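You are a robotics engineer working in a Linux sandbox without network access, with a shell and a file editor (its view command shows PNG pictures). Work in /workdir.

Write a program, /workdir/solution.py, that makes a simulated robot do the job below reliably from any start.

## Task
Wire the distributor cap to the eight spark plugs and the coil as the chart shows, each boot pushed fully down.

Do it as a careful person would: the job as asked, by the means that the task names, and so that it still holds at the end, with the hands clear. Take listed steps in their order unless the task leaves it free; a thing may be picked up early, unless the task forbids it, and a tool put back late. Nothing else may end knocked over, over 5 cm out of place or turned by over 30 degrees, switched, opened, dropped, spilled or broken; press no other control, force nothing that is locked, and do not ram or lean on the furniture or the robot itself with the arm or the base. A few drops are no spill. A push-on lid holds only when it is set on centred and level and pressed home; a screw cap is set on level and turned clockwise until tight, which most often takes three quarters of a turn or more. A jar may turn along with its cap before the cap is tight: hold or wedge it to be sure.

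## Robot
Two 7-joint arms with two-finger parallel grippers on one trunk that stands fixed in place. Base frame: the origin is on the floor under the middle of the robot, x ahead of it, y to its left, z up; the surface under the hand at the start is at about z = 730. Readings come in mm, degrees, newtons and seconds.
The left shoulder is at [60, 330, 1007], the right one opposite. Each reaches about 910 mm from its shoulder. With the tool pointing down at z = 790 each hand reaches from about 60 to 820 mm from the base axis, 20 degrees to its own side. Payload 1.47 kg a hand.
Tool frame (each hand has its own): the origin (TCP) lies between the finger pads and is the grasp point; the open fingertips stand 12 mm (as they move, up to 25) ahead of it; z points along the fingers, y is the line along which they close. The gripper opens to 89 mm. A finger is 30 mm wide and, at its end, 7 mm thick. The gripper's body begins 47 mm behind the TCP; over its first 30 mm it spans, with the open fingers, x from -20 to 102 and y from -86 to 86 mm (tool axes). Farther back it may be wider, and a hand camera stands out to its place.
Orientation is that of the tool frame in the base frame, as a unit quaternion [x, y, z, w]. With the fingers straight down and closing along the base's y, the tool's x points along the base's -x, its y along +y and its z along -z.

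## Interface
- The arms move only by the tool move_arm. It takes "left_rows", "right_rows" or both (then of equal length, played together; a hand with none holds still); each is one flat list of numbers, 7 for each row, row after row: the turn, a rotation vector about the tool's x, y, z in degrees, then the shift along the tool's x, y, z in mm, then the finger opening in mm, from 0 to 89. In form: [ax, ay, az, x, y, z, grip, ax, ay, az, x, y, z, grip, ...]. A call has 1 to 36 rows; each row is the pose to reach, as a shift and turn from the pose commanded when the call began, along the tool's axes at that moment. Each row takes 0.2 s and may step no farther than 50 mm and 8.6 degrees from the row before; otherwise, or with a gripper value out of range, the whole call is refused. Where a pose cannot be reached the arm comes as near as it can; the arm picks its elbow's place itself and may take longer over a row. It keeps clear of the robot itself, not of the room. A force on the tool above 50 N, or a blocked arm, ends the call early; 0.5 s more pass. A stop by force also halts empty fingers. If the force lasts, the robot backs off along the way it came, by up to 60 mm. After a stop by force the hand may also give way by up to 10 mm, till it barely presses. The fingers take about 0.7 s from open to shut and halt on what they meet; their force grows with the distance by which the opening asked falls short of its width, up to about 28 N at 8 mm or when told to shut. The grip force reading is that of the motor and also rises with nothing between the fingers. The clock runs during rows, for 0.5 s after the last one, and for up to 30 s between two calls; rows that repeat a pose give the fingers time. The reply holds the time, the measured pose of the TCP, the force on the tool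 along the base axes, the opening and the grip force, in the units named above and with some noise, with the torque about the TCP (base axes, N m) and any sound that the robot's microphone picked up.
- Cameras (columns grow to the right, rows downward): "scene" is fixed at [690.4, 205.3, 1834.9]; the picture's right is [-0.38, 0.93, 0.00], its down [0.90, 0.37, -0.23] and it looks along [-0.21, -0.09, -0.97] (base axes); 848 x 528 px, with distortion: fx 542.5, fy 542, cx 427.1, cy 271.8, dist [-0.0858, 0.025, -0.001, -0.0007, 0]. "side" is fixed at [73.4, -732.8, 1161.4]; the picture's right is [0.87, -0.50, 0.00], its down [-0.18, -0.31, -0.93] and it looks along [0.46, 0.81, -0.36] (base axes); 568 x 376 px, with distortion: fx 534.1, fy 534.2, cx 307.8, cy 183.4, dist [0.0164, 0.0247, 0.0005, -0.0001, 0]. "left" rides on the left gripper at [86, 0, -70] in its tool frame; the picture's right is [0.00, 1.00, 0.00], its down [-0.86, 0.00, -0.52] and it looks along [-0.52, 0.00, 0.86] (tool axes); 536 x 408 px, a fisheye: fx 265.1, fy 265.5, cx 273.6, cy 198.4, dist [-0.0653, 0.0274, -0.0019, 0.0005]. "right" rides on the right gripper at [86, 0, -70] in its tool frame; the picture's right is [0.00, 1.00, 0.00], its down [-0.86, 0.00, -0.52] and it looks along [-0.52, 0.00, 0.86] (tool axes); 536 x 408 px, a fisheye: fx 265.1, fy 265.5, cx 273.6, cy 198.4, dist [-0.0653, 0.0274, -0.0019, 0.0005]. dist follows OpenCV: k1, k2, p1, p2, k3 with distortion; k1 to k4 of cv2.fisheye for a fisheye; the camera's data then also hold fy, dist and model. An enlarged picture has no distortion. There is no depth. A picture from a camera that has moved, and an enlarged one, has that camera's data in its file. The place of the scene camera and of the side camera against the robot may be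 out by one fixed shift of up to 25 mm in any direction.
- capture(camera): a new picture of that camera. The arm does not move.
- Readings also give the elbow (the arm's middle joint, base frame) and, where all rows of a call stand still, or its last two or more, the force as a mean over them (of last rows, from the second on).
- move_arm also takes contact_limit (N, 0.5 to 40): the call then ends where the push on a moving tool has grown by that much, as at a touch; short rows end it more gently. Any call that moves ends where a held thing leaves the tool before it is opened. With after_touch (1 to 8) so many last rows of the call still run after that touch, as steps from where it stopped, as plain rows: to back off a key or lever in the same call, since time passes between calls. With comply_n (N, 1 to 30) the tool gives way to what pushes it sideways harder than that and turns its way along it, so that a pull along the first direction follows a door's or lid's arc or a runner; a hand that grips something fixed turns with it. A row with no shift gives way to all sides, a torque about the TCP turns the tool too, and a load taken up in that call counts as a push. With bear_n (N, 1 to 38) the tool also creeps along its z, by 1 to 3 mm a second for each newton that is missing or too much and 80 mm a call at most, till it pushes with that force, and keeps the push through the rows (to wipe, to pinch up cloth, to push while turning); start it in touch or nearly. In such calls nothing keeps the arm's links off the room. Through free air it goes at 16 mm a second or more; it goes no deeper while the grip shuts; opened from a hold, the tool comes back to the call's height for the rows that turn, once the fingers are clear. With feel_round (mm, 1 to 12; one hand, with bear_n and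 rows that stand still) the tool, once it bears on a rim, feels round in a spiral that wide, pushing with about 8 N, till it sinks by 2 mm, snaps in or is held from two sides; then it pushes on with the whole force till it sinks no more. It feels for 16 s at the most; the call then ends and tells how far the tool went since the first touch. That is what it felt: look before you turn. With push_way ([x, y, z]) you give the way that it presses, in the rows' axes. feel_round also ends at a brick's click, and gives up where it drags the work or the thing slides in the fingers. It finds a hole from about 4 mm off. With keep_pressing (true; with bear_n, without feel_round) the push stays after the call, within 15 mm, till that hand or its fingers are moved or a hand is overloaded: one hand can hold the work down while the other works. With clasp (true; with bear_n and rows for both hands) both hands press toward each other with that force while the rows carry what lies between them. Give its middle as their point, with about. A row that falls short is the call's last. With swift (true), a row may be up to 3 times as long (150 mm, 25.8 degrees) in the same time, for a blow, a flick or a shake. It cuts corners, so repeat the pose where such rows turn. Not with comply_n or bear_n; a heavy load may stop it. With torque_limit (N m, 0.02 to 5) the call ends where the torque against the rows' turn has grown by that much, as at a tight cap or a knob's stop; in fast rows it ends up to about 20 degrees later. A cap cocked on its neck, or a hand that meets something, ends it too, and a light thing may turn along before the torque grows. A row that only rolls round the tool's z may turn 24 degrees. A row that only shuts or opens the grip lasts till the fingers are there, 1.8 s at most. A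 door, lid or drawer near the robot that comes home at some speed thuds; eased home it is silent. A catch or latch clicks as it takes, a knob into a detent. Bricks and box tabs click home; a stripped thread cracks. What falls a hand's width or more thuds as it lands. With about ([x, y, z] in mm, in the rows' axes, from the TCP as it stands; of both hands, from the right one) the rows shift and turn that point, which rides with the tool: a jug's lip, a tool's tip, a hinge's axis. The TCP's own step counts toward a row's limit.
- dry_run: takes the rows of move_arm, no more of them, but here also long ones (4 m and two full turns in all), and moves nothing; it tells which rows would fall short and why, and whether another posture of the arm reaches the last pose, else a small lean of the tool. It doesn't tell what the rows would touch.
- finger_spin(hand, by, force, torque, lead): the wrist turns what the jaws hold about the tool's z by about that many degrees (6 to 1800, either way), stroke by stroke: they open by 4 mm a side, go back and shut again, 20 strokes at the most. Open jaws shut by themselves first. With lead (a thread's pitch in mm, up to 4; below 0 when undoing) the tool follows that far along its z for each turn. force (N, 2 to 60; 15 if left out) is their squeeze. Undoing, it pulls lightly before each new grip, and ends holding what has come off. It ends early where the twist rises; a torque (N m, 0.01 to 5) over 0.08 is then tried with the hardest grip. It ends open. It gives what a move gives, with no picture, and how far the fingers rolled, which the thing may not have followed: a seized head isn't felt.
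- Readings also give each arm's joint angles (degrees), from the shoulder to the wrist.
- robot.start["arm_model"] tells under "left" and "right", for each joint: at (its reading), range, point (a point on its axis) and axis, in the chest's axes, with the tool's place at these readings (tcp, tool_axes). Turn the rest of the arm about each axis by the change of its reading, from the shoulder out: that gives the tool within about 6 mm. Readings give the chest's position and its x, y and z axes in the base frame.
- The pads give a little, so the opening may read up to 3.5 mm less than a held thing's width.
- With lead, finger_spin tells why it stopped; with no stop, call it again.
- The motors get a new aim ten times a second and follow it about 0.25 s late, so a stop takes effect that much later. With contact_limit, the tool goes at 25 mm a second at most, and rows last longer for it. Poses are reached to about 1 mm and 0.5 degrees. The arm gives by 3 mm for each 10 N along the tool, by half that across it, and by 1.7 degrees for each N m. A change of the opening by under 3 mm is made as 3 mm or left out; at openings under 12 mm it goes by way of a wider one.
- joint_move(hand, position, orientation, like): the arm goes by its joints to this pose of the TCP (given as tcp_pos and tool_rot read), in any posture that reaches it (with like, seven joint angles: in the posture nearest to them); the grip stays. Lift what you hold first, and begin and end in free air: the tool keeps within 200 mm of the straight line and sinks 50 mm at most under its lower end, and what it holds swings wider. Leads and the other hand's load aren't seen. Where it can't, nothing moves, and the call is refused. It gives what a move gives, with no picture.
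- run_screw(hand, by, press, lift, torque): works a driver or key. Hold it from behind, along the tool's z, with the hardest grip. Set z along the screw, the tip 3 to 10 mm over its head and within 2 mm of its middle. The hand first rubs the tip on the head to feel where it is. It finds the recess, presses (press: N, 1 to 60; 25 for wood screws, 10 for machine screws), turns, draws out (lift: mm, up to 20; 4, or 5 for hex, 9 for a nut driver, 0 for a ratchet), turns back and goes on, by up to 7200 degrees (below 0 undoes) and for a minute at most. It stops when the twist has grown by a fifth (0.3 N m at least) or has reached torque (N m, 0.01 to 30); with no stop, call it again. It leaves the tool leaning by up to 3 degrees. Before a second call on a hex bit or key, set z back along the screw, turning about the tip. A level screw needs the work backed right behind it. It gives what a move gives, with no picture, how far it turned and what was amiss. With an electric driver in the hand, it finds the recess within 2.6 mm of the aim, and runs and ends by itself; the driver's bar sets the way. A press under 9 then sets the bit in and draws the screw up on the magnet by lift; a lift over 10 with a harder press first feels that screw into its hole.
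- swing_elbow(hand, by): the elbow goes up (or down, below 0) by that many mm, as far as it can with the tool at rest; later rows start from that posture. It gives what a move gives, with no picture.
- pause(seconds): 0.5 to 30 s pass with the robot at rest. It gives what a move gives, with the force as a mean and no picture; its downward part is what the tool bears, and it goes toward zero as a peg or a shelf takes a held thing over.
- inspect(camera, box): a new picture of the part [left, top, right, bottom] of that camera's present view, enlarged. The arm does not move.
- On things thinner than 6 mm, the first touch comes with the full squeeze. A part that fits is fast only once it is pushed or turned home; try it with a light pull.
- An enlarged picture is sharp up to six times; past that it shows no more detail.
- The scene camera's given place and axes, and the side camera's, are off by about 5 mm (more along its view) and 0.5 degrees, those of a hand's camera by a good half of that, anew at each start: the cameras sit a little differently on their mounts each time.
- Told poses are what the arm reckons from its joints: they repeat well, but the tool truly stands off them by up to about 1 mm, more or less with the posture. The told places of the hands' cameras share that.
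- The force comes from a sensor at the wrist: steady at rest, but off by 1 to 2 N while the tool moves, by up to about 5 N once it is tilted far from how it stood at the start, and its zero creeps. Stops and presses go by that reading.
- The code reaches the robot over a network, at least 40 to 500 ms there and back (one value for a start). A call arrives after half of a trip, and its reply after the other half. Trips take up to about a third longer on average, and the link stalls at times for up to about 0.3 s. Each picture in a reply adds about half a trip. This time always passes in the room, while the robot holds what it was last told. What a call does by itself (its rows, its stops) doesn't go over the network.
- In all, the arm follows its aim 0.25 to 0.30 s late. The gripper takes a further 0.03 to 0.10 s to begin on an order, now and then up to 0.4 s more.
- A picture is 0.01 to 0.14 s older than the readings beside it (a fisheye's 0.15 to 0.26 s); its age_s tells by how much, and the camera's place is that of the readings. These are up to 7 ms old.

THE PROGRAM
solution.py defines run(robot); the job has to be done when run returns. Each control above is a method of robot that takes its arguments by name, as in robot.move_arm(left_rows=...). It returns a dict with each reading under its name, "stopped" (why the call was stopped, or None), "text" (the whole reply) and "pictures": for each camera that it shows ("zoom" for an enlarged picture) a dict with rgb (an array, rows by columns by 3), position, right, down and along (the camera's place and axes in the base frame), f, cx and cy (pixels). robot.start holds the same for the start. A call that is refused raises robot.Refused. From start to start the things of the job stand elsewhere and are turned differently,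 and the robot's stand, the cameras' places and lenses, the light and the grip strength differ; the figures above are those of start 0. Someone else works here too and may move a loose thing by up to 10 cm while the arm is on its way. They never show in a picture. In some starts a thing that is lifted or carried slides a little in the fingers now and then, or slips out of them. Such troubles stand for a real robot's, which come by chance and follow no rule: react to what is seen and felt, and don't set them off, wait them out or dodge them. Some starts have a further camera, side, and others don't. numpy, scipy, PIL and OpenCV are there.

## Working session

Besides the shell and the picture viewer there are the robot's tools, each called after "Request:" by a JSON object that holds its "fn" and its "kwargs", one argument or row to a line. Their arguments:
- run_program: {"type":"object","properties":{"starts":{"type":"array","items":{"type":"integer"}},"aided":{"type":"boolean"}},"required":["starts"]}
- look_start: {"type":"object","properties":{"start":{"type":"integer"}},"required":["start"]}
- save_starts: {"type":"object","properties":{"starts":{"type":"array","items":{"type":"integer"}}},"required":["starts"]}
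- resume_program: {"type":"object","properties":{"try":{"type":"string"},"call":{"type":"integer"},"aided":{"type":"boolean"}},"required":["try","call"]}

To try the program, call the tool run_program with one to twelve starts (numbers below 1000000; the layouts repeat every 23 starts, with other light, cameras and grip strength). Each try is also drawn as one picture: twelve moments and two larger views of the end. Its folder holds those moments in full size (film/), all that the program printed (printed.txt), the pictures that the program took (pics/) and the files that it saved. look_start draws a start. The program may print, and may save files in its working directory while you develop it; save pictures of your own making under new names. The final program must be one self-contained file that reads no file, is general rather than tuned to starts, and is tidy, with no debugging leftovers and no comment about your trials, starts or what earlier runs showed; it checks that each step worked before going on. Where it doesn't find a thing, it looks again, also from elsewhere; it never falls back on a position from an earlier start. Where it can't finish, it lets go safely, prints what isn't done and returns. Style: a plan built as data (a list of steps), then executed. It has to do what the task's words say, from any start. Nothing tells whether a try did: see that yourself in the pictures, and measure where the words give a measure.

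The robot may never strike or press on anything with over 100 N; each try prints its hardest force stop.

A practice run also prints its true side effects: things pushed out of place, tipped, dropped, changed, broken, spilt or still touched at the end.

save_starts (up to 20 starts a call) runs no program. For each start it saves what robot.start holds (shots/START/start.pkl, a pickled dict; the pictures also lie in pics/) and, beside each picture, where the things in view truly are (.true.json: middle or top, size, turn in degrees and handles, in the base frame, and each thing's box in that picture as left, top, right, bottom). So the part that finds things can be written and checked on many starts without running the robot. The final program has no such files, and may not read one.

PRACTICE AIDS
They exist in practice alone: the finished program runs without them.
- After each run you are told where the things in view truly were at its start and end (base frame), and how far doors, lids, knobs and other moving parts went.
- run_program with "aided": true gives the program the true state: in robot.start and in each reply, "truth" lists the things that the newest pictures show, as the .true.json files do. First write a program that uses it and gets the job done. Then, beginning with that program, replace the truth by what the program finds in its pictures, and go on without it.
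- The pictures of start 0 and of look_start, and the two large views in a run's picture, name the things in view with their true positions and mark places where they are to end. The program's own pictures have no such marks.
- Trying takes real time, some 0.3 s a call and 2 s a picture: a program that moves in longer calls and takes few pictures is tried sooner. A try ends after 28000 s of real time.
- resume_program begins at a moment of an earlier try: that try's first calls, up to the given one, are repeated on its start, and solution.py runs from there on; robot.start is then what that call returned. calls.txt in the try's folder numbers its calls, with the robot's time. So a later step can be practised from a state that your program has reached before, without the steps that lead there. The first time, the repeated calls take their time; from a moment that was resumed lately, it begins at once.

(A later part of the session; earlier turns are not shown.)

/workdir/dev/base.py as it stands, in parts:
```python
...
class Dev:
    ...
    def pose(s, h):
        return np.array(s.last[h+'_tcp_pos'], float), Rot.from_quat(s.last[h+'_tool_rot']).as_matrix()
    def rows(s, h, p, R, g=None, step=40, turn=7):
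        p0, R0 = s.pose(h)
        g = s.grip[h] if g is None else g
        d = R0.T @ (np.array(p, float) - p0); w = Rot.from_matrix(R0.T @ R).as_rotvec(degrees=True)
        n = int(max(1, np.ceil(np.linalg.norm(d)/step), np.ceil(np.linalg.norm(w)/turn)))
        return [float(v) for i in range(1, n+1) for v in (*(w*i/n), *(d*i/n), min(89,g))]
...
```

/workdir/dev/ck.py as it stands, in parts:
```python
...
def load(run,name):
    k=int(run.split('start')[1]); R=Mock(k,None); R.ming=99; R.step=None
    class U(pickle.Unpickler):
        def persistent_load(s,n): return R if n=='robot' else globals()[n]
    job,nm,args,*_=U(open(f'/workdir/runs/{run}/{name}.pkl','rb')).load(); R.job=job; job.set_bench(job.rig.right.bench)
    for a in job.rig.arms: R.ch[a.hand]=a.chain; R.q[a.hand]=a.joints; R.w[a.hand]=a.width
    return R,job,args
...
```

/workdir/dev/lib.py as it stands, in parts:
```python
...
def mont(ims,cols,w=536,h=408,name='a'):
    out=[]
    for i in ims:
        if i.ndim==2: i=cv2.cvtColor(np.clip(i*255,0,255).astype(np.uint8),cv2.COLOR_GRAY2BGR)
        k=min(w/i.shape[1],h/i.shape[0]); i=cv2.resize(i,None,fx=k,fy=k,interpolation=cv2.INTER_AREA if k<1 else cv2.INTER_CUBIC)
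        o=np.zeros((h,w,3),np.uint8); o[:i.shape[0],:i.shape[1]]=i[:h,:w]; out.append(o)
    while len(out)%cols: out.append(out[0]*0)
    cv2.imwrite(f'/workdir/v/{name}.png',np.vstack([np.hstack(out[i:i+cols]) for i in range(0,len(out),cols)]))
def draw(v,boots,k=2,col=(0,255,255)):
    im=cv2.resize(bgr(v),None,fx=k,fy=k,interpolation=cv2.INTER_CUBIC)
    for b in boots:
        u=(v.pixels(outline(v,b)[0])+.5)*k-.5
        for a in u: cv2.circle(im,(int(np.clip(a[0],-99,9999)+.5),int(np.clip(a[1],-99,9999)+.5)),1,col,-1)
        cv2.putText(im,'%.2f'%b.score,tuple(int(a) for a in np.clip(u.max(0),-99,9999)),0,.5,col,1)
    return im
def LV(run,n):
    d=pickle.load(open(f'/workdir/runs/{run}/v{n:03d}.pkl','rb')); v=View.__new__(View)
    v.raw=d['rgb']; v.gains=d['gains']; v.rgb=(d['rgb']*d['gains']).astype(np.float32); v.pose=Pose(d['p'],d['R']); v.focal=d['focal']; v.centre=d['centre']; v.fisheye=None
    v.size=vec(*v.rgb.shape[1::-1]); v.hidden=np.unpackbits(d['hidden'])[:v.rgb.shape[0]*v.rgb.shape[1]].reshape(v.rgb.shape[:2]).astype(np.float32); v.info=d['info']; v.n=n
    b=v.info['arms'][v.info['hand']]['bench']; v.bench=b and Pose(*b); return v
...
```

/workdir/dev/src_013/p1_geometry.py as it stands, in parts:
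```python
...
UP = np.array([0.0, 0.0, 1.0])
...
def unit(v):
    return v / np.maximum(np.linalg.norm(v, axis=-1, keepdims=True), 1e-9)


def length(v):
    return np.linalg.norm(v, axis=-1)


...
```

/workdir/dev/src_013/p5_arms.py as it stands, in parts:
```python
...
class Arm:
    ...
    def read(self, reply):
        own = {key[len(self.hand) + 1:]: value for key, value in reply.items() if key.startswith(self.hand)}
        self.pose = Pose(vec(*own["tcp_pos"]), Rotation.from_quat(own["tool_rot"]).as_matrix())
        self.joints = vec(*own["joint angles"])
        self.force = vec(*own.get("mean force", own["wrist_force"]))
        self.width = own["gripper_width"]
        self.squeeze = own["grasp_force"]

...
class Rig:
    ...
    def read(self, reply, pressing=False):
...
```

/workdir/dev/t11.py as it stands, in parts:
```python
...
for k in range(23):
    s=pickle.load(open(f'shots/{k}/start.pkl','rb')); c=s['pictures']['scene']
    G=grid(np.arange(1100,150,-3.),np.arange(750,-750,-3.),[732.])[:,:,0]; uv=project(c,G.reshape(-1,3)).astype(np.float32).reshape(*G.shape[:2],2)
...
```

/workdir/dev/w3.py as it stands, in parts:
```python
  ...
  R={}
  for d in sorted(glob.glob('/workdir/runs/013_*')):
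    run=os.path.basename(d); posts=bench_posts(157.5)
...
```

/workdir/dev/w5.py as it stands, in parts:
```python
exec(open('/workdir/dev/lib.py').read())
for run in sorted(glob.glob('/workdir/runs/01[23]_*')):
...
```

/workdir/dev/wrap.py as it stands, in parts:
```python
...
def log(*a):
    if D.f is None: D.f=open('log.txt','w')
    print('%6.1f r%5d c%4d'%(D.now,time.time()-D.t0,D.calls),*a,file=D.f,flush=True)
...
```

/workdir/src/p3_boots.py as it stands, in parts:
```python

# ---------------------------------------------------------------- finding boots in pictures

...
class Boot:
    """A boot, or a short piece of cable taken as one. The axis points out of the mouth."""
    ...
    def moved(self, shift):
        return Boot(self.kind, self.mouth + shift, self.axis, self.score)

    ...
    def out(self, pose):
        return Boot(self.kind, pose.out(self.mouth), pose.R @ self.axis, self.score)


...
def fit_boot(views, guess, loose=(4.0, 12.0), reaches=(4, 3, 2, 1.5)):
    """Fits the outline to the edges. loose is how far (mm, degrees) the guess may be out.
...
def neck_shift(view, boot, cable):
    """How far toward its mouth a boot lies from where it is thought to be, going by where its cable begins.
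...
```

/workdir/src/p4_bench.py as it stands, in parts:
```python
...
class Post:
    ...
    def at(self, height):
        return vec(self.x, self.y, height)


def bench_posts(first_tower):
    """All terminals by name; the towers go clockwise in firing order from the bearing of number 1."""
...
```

```bash
cd /workdir && grep -E "press|RESULT|enter|wall|CENTRE" runs/013_start0/log.txt | sed -n 1,60p | cut -c20-200; echo ------; grep -E "press tower 2|RESULT tower 2|enter tower 2|wall tower 2|CENTRE tower 2" runs/013_start9/log.txt | cut -c20-200; echo -----;  grep -E "press tower 5|RESULT tower 5|enter tower 5|wall tower 5|CENTRE tower 5" runs/013_start16/log.txt | cut -c20-200
```

```text
 > enter tower 6
    enter tower 6 0 0 False [ 0.74 -0.29 -2.98] [ 0.  -0.2  0. ] 22.8
    wall tower 6 1 True 5.3 [ 6.03 -0.15 -3.38] [-0.9 -0.4  0.3] 22.8
    wall tower 6 -1 True -3.6 [-2.86 -0.37 -3.98] [ 0.2 -0.3  0. ] 22.8
    wall tower 6 1 True 3.7 [ 1.54  3.95 -2.58] [-0.2 -1.2  0. ] 22.8
    wall tower 6 -1 True -5.4 [ 1.64 -5.07 -2.58] [-0.4  0.7  0.3] 22.8
    CENTRE tower 6 along 1.1 across -1.1 [ 1.06 -1.16 -2.68] [-0.3  0.  -0.2]
    press tower 6 lag [-0.46 -0.4   0.4 ] at [ 1.45 -0.68 90.92] [-0.4 -0.1  0. ] tilt [ 0.11 -0.    0.03] 22.8 
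    press tower 6 lag [-0.54 -0.42 -2.1 ] at [ 1.47 -0.68 89.43] [-1.   0.5  3.3] tilt [ 0.11 -0.04  0.03] 22.8 
    press tower 6 lag [-0.64 -0.32 -5.  ] at [ 1.63 -0.6  88.46] [-2.8  2.4  9.9] tilt [ 0.18 -0.51  0.18] 22.8 
    press tower 6 lag [-1.5  -0.04 -7.9 ] at [ 1.78 -0.77 87.3 ] [-3.7  3.  15.5] tilt [-0.3  -0.25 -0.21] 22.8 
    press tower 6 lag [ -2.34   0.66 -10.7 ] at [ 2.03 -0.57 86.16] [-3.2  2.2 20.9] tilt [ 0.1  -0.51  0.03] 22.8 
    press tower 6 lag [ -2.88   1.1  -10.  ] at [ 1.79 -0.62 81.4 ] [-4.3  3.  19.4] tilt [-0.07 -0.25  0.22] 22.8 heard: snap
    press tower 6 lag [ -3.44   1.7  -13.8 ] at [ 1.75 -0.62 81.33] [-3.7  2.9 25. ] tilt [-0.08 -0.72  0.22] 22.8 
 RESULT tower 6 True [ 1.69 -0.62  0.3 ]
 > enter plug 6
    enter plug 6 0 0 False [-0.11  0.51 -6.5 ] [-0.1  0.5 -0.5] 18.9
    wall plug 6 1 True 2.8 [-0.27  3.31 -6.7 ] [ 0.   0.1 -0.2] 18.9
    wall plug 6 -1 True -2.1 [-0.26 -1.6  -6.8 ] [ 0.5  0.9 -1.2] 18.9
    wall plug 6 1 True 2.8 [-2.7   0.45 -6.  ] [ 1.1  0.3 -0.4] 18.9
    wall plug 6 -1 True -2.6 [ 2.64  0.73 -6.12] [-0.6  0.8 -0.7] 18.9
    CENTRE plug 6 along 0.3 across -0.6 [ 0.81  0.23 -6.1 ] [ 0.   0.2 -0.7]
    press plug 6 lag [ 0.4  -0.36  0.  ] at [ 0.35  0.58 84.88] [ 0.2  0.4 -0.6] tilt [-0.06  0.06  0.05] 18.9 
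    press plug 6 lag [0.64 0.02 0.4 ] at [ 0.15  0.38 80.54] [-0.2  0.7 -0.2] tilt [ 0.11  0.11 -0.02] 18.9 
    press plug 6 lag [ 1.   -0.54 -0.9 ] at [-0.21  1.14 77.88] [-0.1  0.8  1.9] tilt [ 0.23 -0.    0.  ] 18.9 
    press plug 6 lag [ 0.98 -0.08 -3.1 ] at [-0.25  0.88 76.11] [-0.6 -1.1  7.8] tilt [ 0.29 -0.04  0.18] 18.9 
    press plug 6 lag [ 0.76 -0.3  -2.5 ] at [-0.06  0.64 71.36] [-0.3  0.1  5.5] tilt [-0.11  0.08 -0.24] 18.9 
    press plug 6 lag [ 0.8  -0.18 -5.1 ] at [-0.1   0.74 70.08] [-0.6 -1.6  9.7] tilt [ 0.23 -0.03 -0.23] 18.9 
    press plug 6 lag [ 0.88 -0.4  -8.1 ] at [-0.28  0.71 69.13] [-0.9 -3.2 16.7] tilt [ 0.35 -0.23  0.03] 18.9 
    press plug 6 lag [  0.7   -0.84 -10.7 ] at [-0.15  0.78 67.9 ] [-0.3 -1.2 22.2] tilt [ 0.81 -0.46  0.06] 18.9 
    press plug 6 lag [ 0.44 -1.28 -8.8 ] at [-0.02  0.58 61.74] [ 0.6 -0.4 18. ] tilt [ 0.11 -0.24 -0.08] 18.9 heard: snap
    press plug 6 lag [  0.46  -1.26 -12.6 ] at [ 0.03  0.65 61.65] [ 0.  -2.4 26.4] tilt [ 0.4  -0.28  0.1 ] 18.9 
 RESULT plug 6 True [-0.02  0.59 -0.33]
 > enter tower 3
    enter tower 3 0 0 False [-0.74  0.19 -3.91] [ 0.3 -0.2 -0.4] 22.8
    wall tower 3 1 False 6.0 [ 4.83 -1.87 -4.05] [-2.6  0.3  0. ] 22.8
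    wall tower 3 -1 True -2.0 [-2.54  1.02 -3.51] [ 1.3  0.2 -0.3] 22.8
    wall tower 3 1 True 6.4 [ 2.85  5.36 -3.51] [-0.5 -1.2  0.2] 22.8
    wall tower 3 -1 True -2.6 [ 0.33 -3.29 -4.11] [ 0.  -0.2 -0.2] 22.8
    CENTRE tower 3 along 1.5 across 1.5 [ 1.93  0.67 -3.6 ] [ 0.  -0.6 -0.5]
    press tower 3 lag [-0.2  -0.12  0.4 ] at [ 2.13  0.68 90.  ] [ 0.4 -0.5 -0.3] tilt [0. 0. 0.] 22.8 
    press tower 3 lag [ 0.48 -0.42 -2.2 ] at [ 1.6   0.92 88.62] [-1.  -0.7  2.8] tilt [ 0.09 -0.13  0.04] 22.8 
    press tower 3 lag [-0.02 -0.56 -5.  ] at [ 1.89  0.86 87.43] [-2.  -1.8  7.8] tilt [-0.02 -0.11  0.01] 22.8 
    press tower 3 lag [-0.32 -1.22 -8.2 ] at [ 1.85  1.13 86.67] [-3.7 -4.2 12.3] tilt [-0.01 -0.26 -0.11] 22.8 
    press tower 3 lag [ -0.76  -2.26 -10.7 ] at [ 1.73  1.29 85.27] [-3.7 -5.3 17. ] tilt [-0.04 -0.62 -0.22] 22.8 
    press tower 3 lag [ -1.5   -2.72 -10.5 ] at [ 1.6   1.03 80.94] [-1.8 -2.2 14.2] tilt [ 0.36 -0.29  0.26] 22.8 heard: snap
    press tower 3 lag [ -1.76  -3.26 -14.2 ] at [ 1.61  0.97 80.72] [-1.7 -3.7 19.5] tilt [ 0.1  -0.5   0.18] 22.8 
    press tower 3 lag [ -2.1  -4.  -18. ] at [ 1.75  1.   80.59] [-3.8 -5.5 25.7] tilt [ 0.19 -0.77  0.1 ] 22.8 
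 RESULT tower 3 True [ 1.67  0.88 -0.45]
 > enter plug 3
    enter plug 3 0 0 False [-1.08 -0.25 -7.99] [-0.2  0.2  0. ] 18.9
    wall plug 3 1 True 2.2 [-0.47 -2.27 -7.39] [0.  0.6 0.3] 18.9
    wall plug 3 -1 True -2.8 [-0.34  2.67 -7.75] [-0.1 -0.6 -0.4] 18.9
    wall plug 3 1 True 3.3 [ 2.04 -0.19 -7.73] [-0.6  0.4 -0.2] 18.9
    wall plug 3 -1 True -1.9 [-3.17  0.3  -7.83] [0.5 0.1 0. ] 18.9
    CENTRE plug 3 along -0.7 across -1.0 [-0.98  0.45 -7.83] [-0.3  0.2 -0.2]
    press plug 3 lag [-0.06  0.04  0.1 ] at [-0.98  0.45 83.07] [-0.2  0.5  0. ] tilt [0. 0. 0.] 18.9 
    press plug 3 lag [-0.1   0.14  0.3 ] at [-0.98  0.45 78.87] [ 0.   0.3 -0.1] tilt [0. 0. 0.] 18.9 
    press plug 3 lag [-0.6  0.6 -1. ] at [-0.47 -0.07 76.26] [0.3 1.  3.5] tilt [-0.23  0.   -0.  ] 18.9 
    press plug 3 lag [-0.64  0.4  -1.7 ] at [-0.42  0.26 73.  ] [-1.1  1.6  6.1] tilt [-0.34  0.02 -0.12] 18.9 
------
 > enter tower 2
    enter tower 2 0 0 False [-0.45  0.43 -3.23] [-0.1  0.2  0.2] 22.8
    wall tower 2 1 False 7.1 [ 6.2   2.83 -3.86] [-1.5 -0.5 -0.1] 22.8
    wall tower 2 -1 False -7.2 [-7.15 -2.18 -3.83] [0.1 0.1 0.2] 22.8
    wall tower 2 1 False 7.5 [-2.62  7.81 -2.84] [ 0.1 -0.6  0.6] 22.8
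    wall tower 2 -1 False -7.6 [ 2.25 -6.37 -2.93] [-0.8  0.7  0.6] 22.8
    CENTRE tower 2 along -0.8 across 0.7 [-1.05  0.38 -3.53] [-0.3  0.2 -0.5]
    press tower 2 lag [ 0.04 -0.16 -0.5 ] at [-1.17  0.57 90.97] [-0.5  0.3  0.3] tilt [0. 0. 0.] 22.8 
    press tower 2 lag [-0.76 -0.5  -1.4 ] at [-0.45  1.05 87.9 ] [0.2 0.8 1.4] tilt [-0.02 -0.11  0.1 ] 22.8 
    press tower 2 lag [-0.92  0.26 -4.8 ] at [-0.06  0.51 87.37] [-0.8  2.2  6.7] tilt [ 0.01 -0.36  0.11] 22.8 
    press tower 2 lag [-2.18  0.2  -5.9 ] at [ 1.12  1.15 84.54] [ 0.4  3.  10.2] tilt [ 0.01 -0.62  0.22] 22.8 
    press tower 2 lag [-2.2  0.6 -9.4] at [ 1.11  1.16 83.96] [-0.9  3.  14.5] tilt [-0.17 -0.39 -0.07] 22.8 
    press tower 2 lag [ -2.38   1.2  -12.9 ] at [ 1.24  1.21 83.54] [-3.6  6.1 22.5] tilt [-0.17 -0.64  0.05] 22.8 
    press tower 2 lag [ -3.1    2.42 -16.8 ] at [ 1.17  1.17 83.4 ] [-3.2  5.9 28.9] tilt [-0.15 -0.5  -0.07] 22.8 
    press tower 2 lag [ -3.74   3.5  -20.7 ] at [ 1.37  1.25 83.4 ] [-4.2  7.  35.6] tilt [-0.21 -0.87 -0.1 ] 22.8 
    press tower 2 lag [ -4.88   4.9  -23.1 ] at [ 1.41  1.23 83.16] [-2.6  4.9 36.8] tilt [-0.31 -0.41  0.01] 22.8 
    press tower 2 lag [ -4.5    5.98 -17.5 ] at [ 0.56  0.86 75.05] [ 1.7 -0.1 25.1] tilt [-0.39 -0.38 -0.51] 22.8 
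    press tower 2 lag [ -4.36   6.26 -21.3 ] at [ 0.51  0.92 74.77] [-1.   2.  32.4] tilt [0. 0. 0.] 22.8 
    press tower 2 lag [ -4.56   6.66 -23.5 ] at [ 0.64  0.96 74.54] [-2.3  3.3 36.2] tilt [-0.   -0.26  0.11] 22.8 
    press tower 2 lag [ -4.72   7.32 -20.2 ] at [ 0.15  0.53 68.58] [-0.3  0.2 29.8] tilt [-0.61  0.17 -0.07] 22.8 
    press tower 2 lag [ -4.78   7.36 -24.1 ] at [ 0.22  0.55 68.52] [-2.3  4.1 38.3] tilt [-0.59  0.03 -0.06] 22.8 
    press tower 2 lag [ -5.24   8.28 -26.6 ] at [ 0.27  0.54 68.55] [-2.2  4.5 41.8] tilt [-0.5  -0.07  0.08] 22.8 
 RESULT tower 2 False [  0.15   0.56 -12.42]
-----
 > enter tower 5
    enter tower 5 0 0 True [ 1.33 -0.82  0.73] [ 1.7 -0.8 -0.6] 22.1
    enter tower 5 -2.5 0 True [-1.67  0.63  3.  ] [-0.1 -0.2  0.9] 22.1
    enter tower 5 2.5 0 False [ 2.73 -0.51 -3.4 ] [ 0.1 -0.3  0.6] 22.1
    wall tower 5 1 True 0.8 [ 3.5  -0.83 -3.7 ] [-0.2  0.1  0.4] 22.1
    wall tower 5 -1 True -2.1 [ 0.62 -1.21 -3.2 ] [-0.7 -0.8  1.1] 22.1
    wall tower 5 1 True 0.4 [ 1.96 -0.99 -3.49] [-0.1 -0.6  0.9] 21.6
    wall tower 5 -1 True -0.1 [ 1.98 -1.1  -3.37] [-0.7  0.   0.2] 21.6
    CENTRE tower 5 along 1.8 across -0.9 [ 1.85 -1.11 -3.37] [-0.6 -0.1  0.2]
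    press tower 5 lag [-0.22 -0.02 -3.8 ] at [ 2.09 -1.1  94.51] [-2.6 -2.   7. ] tilt [ 0.01 -0.25 -0.11] 21.6 
    press tower 5 lag [-1.94 -0.12 -6.7 ] at [ 3.53 -1.2  93.52] [-2.5 -3.4 11.8] tilt [-0.05 -0.61 -0.  ] 21.6 
    press tower 5 lag [-3.74 -0.6  -9.8 ] at [ 4.78 -1.07 92.58] [ 1.2 -1.8 14.1] tilt [ 0.18 -0.52  0.06] 21.6 
    press tower 5 lag [ -4.6   -0.86 -12.7 ] at [ 5.94 -1.08 91.51] [ 0.8 -2.9 19.2] tilt [ 0.09 -0.62 -0.08] 21.6 
    press tower 5 lag [ -5.44  -1.54 -15.7 ] at [ 7.01 -1.04 90.56] [ 1.9 -2.7 22. ] tilt [-0.28 -0.74 -0.08] 21.6 
    press tower 5 lag [ -5.36  -3.08 -19.1 ] at [ 7.13  0.22 89.95] [-1.1 -3.6 28.6] tilt [ 0.02 -0.73  0.14] 22.1 
    press tower 5 lag [ -5.68  -4.5  -22.6 ] at [ 7.21  0.85 89.49] [-2.  -3.6 33.7] tilt [-0.07 -0.87 -0.01] 22.1 
    press tower 5 lag [ -6.18  -5.62 -24.8 ] at [ 7.1   1.38 89.11] [-2.  -2.8 36.7] tilt [ 0.2  -0.63 -0.04] 22.1 
    press tower 5 lag [ -6.68  -6.48 -27.1 ] at [ 7.23  1.69 88.95] [-2.8 -2.4 39.4] tilt [ 0.23 -0.78 -0.16] 22.1 
    press tower 5 lag [ -7.24  -7.06 -29.5 ] at [ 7.15  1.76 88.81] [-1.5 -1.5 41.6] tilt [-0.01 -0.62  0.25] 22.3 
    press tower 5 lag [ -7.34  -7.06 -30.8 ] at [ 6.8   1.43 87.51] [-2.6 -3.2 43.3] tilt [-0.01 -0.25  0.36] 22.8 
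 RESULT tower 5 False [ 4.74 -0.61 -2.79]
```

```bash
cd /workdir && for s in 0 11 12 13 14 15 16 2 3 8 9; do echo == $s; cat runs/013_start$s/printed.txt | head -14 | cut -c1-170; done
```

```text
== 0
== 11
tower 3 to plug 3: the hanging boot does not show clearly
tower 5 to plug 5: the hanging boot does not show clearly
tower 1 to plug 1: the hanging boot does not show clearly
== 12
tower 3 to plug 3: the hanging boot does not show clearly
tower 5 to plug 5: the hanging boot does not show clearly
tower 5 to plug 5: the hanging boot does not show clearly
tower 5 to plug 5: the hanging boot does not show clearly
tower 5 to plug 5: the hanging boot does not show clearly
tower 1 to plug 1: the hanging boot does not show clearly
== 13
tower 7 to plug 7: the boot has slipped out of the right hand
tower 7 to plug 7: the hanging boot does not show clearly
tower 7 to plug 7: the hanging boot does not show clearly
== 14
tower 6 to plug 6: the boot has slipped out of the left hand
tower 4 to plug 4: the hanging boot does not show clearly
tower 4 to plug 4: the hanging boot does not show clearly
tower 1 to plug 1: the left arm did not arrive: out of reach
tower 1 to plug 1: the left arm finds no free way
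tower 1 to plug 1: the left arm finds no free way
tower 1 to plug 1: the left arm finds no free way
tower 1 to plug 1: the left arm finds no free way
tower 1 to plug 1: the left arm finds no free way
tower 2 to plug 2: the right arm did not arrive: out of reach
tower 2 to plug 2: the right arm did not arrive: out of reach
tower 2 to plug 2: the right arm did not arrive: out of reach
tower 2 to plug 2: the right arm did not arrive: out of reach
tower 2 to plug 2: the right arm did not arrive: out of reach
== 15
tower 4 to plug 4: the hanging boot does not show clearly
tower 1 to plug 1: the left arm did not arrive: stopped in row 4 (left hand): the force on the tool passed its limit at 50 N (the readings are from after the stop); the c
tower 1 to plug 1: the left arm did not arrive: out of reach
tower 1 to plug 1: the left arm did not arrive: out of reach
tower 1 to plug 1: the left arm did not arrive: out of reach
tower 1 to plug 1: the left arm did not arrive: out of reach
tower 1 to plug 1: the left arm did not arrive: out of reach
tower 2 to plug 2: the left arm did not arrive: out of reach
tower 2 to plug 2: the boot has slipped out of the left hand
tower 2 to plug 2: the hanging boot does not show clearly
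== 16
tower 3 to plug 3: the left arm finds no free way
tower 3 to plug 3: the left arm finds no free way
tower 3 to plug 3: the left arm finds no free way
tower 3 to plug 3: the left arm finds no free way
tower 3 to plug 3: the left arm finds no free way
tower 3 to plug 3: the left arm finds no free way
tower 4 to plug 4: the hanging boot does not show clearly
tower 7 to plug 7: the left arm did not arrive: out of reach
tower 7 to plug 7: the left arm did not arrive: out of reach
tower 2 to plug 2: the hanging boot does not show clearly
== 2
tower 3 to plug 3: the left arm finds no free way
tower 3 to plug 3: the left arm finds no free way
tower 3 to plug 3: the left arm finds no free way
tower 3 to plug 3: the left arm finds no free way
tower 3 to plug 3: the left arm finds no free way
tower 3 to plug 3: the left arm finds no free way
tower 5 to plug 5: the left arm finds no free way
tower 5 to plug 5: the left arm finds no free way
tower 5 to plug 5: the left arm finds no free way
tower 5 to plug 5: the left arm finds no free way
tower 5 to plug 5: the left arm finds no free way
tower 5 to plug 5: the left arm finds no free way
tower 7 to plug 7: the left arm finds no free way
tower 7 to plug 7: the left arm finds no free way
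== 3
tower 4 to plug 4: the hanging boot does not show clearly
== 8
tower 6 to plug 6: the hanging boot does not show
tower 2 to plug 2: the hanging boot does not show clearly
== 9
tower 1 to plug 1: the hanging boot does not show clearly
```

```bash
cd /workdir && ls shots/2 shots/2/pics; python3 - <<'E'
exec(open('dev/lib.py').read())
import json
ims=[]
for k in (2,5,15,19,14,16):
    s=pickle.load(open(f'shots/{k}/start.pkl','rb')); p=s['pictures']['scene']; im=p['rgb'][:,:,::-1]
    im=im[40:440,130:730].copy(); cv2.putText(im,str(k),(10,30),0,1,(0,0,255),2); ims.append(im)
mont(ims,2,900,600)
E
```

```text
shots/2:
pics
start.pkl

shots/2/pics:
000_left.json
000_left.png
000_left.true.json
000_right.json
000_right.png
000_right.true.json
000_scene.json
000_scene.png
000_scene.true.json
000_side.json
000_side.png
000_side.true.json
```

View /workdir/v/a.png

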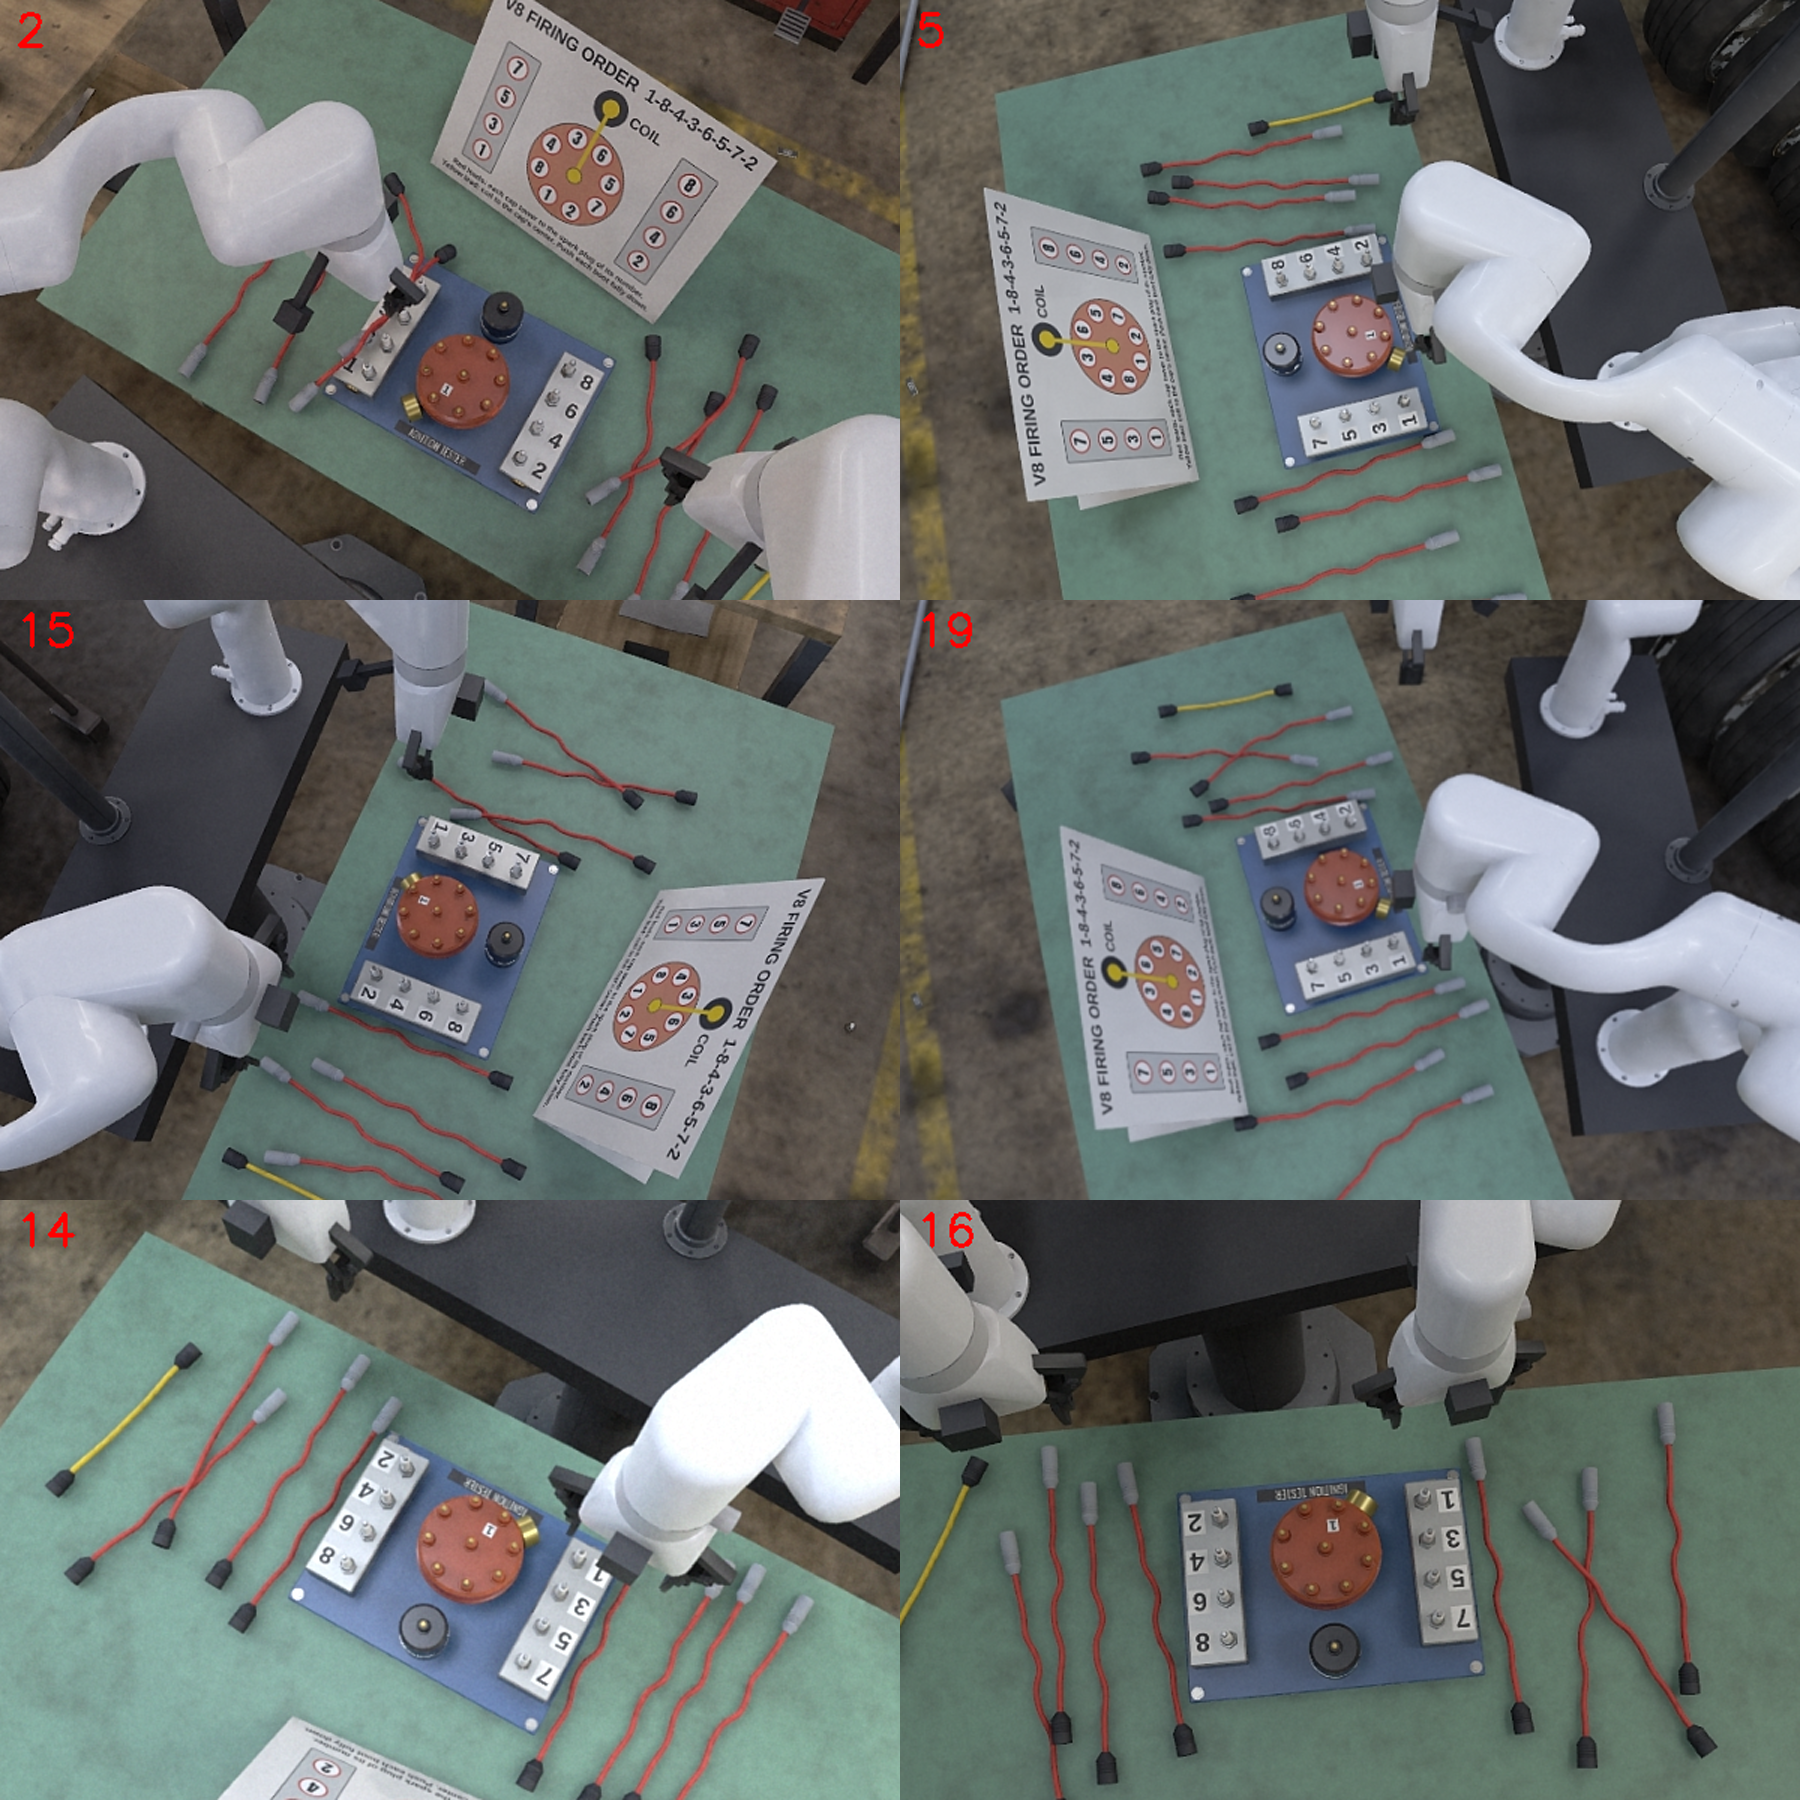

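```bash
cd /workdir && cat > dev/w6.py <<'E'
exec(open('dev/lib.py').read())
import re
posts=bench_posts(157.5); rows=[]; ims=[]
for d in sorted(glob.glob('runs/013_*')):
    run=d.split('/')[1]; L=open(d+'/log.txt').read().splitlines(); name=None
    for l in L:
        m=re.search(r'RESULT (\w+(?: \d)?) (True|False)',l)
        if m: name,ok=m[1],m[2]
        m=re.search(r'look (\d+) fit (left|right)',l)
        if m:
            v=LV(run,int(m[1])); p=posts[name]; b=Boot(p.kind,p.at(p.seat),-UP).out(v.bench); cable='yellow' if name in('coil','centre') else 'red'
            s=neck_shift(v,b,cable); f=fit_boot([v],b); sight=unit(b.middle-v.pose.p); f2=f.moved(sight*((b.middle-f.middle)[:2]@sight[:2])/(sight[:2]@sight[:2]))
            rows.append((name.split()[0],ok,s,f.score,(f2.middle-b.middle)[2],length((f2.middle-b.middle)[:2]),run,v.n,name))
            if ok=='False' or abs(s)>0 and len(ims)<12: 
                im=draw(v,[b],1); cv2.putText(im,'%s %s %s %.1f'%(run[4:],name,ok,s),(5,20),0,.6,(0,255,255),2); ims.append(im)
for k in('tower','centre','plug','coil'):
    r=np.array([x[2:6] for x in rows if x[0]==k and x[1]=='True']); print(k,len(r),'neck nonzero',r[r[:,0]!=0,0]); print('  score',np.percentile(r[:,1],[0,5,50]),'dz',np.percentile(r[:,2],[0,5,50,95,100]),'xy',np.percentile(r[:,3],[50,95,100]))
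print([x for x in rows if x[1]=='False' or abs(x[4])>2.5])
mont(ims[:16],4,400,400)
E
python3 dev/w6.py
```

```text
tower 77 neck nonzero [-4.5 -3.  -3.5 -3.  -3.5 -4.5 -3. ]
  score [0.4  0.45 0.74] dz [-1.74 -0.51  1.11  2.45  3.2 ] xy [0.39 1.38 1.63]
centre 11 neck nonzero [-3.  -3.5]
  score [0.5  0.56 0.7 ] dz [-1.85 -1.24  0.84  1.97  2.02] xy [0.39 1.18 1.19]
plug 79 neck nonzero [-3.5 -3.5 -6.5 -3.  -3.5 -4.  -4.  -3.5 -4.  -3.5 -3.5 -5.  -4.5 -3.5 -3.5 -3.5 -4.  -4. ]
  score [0.63 0.71 0.86] dz [-2.45 -1.32  0.27  2.    3.79] xy [1.13 2.86 4.06]
coil 11 neck nonzero [-8.5 -7. ]
  score [0.61 0.62 0.64] dz [-2.69 -1.76  3.84  6.84  7.07] xy [0.23 1.14 1.18]
[('coil', 'True', -8.5, 0.6571428571428571, np.float64(5.795591164780035), np.float64(0.48955901915434535), '013_start0', 84, 'coil'), ('tower', 'True', -4.5, 0.9285714285714286, np.float64(3.200115937221881), np.float64(1.30448753467502), '013_start0', 125, 'tower 4'), ('plug', 'True', -6.5, 0.8571428571428571, np.float64(3.785303027551663), np.float64(2.493919136485512), '013_start11', 163, 'plug 7'), ('coil', 'True', 0.0, 0.6428571428571429, np.float64(3.835286663893612), np.float64(0.19616374639092943), '013_start12', 89, 'coil'), ('tower', 'True', 0.0, 0.7571428571428571, np.float64(2.6056349908640186), np.float64(0.5845804271964946), '013_start12', 196, 'tower 8'), ('coil', 'True', 0.0, 0.6428571428571429, np.float64(-2.6877019025123445), np.float64(1.1029869652268418), '013_start13', 84, 'coil'), ('coil', 'True', 0.0, 0.6285714285714286, np.float64(7.074705043478161), np.float64(0.23135786221831123), '013_start14', 92, 'coil'), ('tower', 'True', -4.5, 0.7857142857142857, np.float64(2.9882633264850256), np.float64(0.8673787281205068), '013_start14', 189, 'tower 8'), ('coil', 'True', 0.0, 0.6428571428571429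, np.float64(4.905302739295962), np.float64(0.3732270761826615), '013_start15', 85, 'coil'), ('coil', 'True', 0.0, 0.6428571428571429, np.float64(6.491860387384463), np.float64(0.0547196793268059), '013_start16', 70, 'coil'), ('tower', 'False', 0.0, 0.4714285714285714, np.float64(13.055172476911821), np.float64(0.1788637010421703), '013_start16', 88, 'tower 5'), ('coil', 'True', -7.0, 0.6428571428571429, np.float64(3.7687190897984237), np.float64(0.5651480426633064), '013_start3', 85, 'coil'), ('coil', 'True', 0.0, 0.6285714285714286, np.float64(6.611546801642589), np.float64(1.1823570223386324), '013_start8', 88, 'coil'), ('tower', 'True', -3.0, 0.7428571428571429, np.float64(2.59396919974904), np.float64(1.2306590885494522), '013_start9', 34, 'tower 6'), ('coil', 'True', 0.0, 0.6142857142857143, np.float64(3.592095671790503), np.float64(0.034105997731453584), '013_start9', 85, 'coil'), ('tower', 'False', 0.0, 0.7714285714285715, np.float64(3.122410580531323), np.float64(1.3455455467780282), '013_start9', 223, 'tower 2'), ('plug', 'True', 0.0, 0.9285714285714286, np.float64(3.793276976618131), np.float64(3.3007920630909835), '013_start9', 228, 'plug 2')]
```

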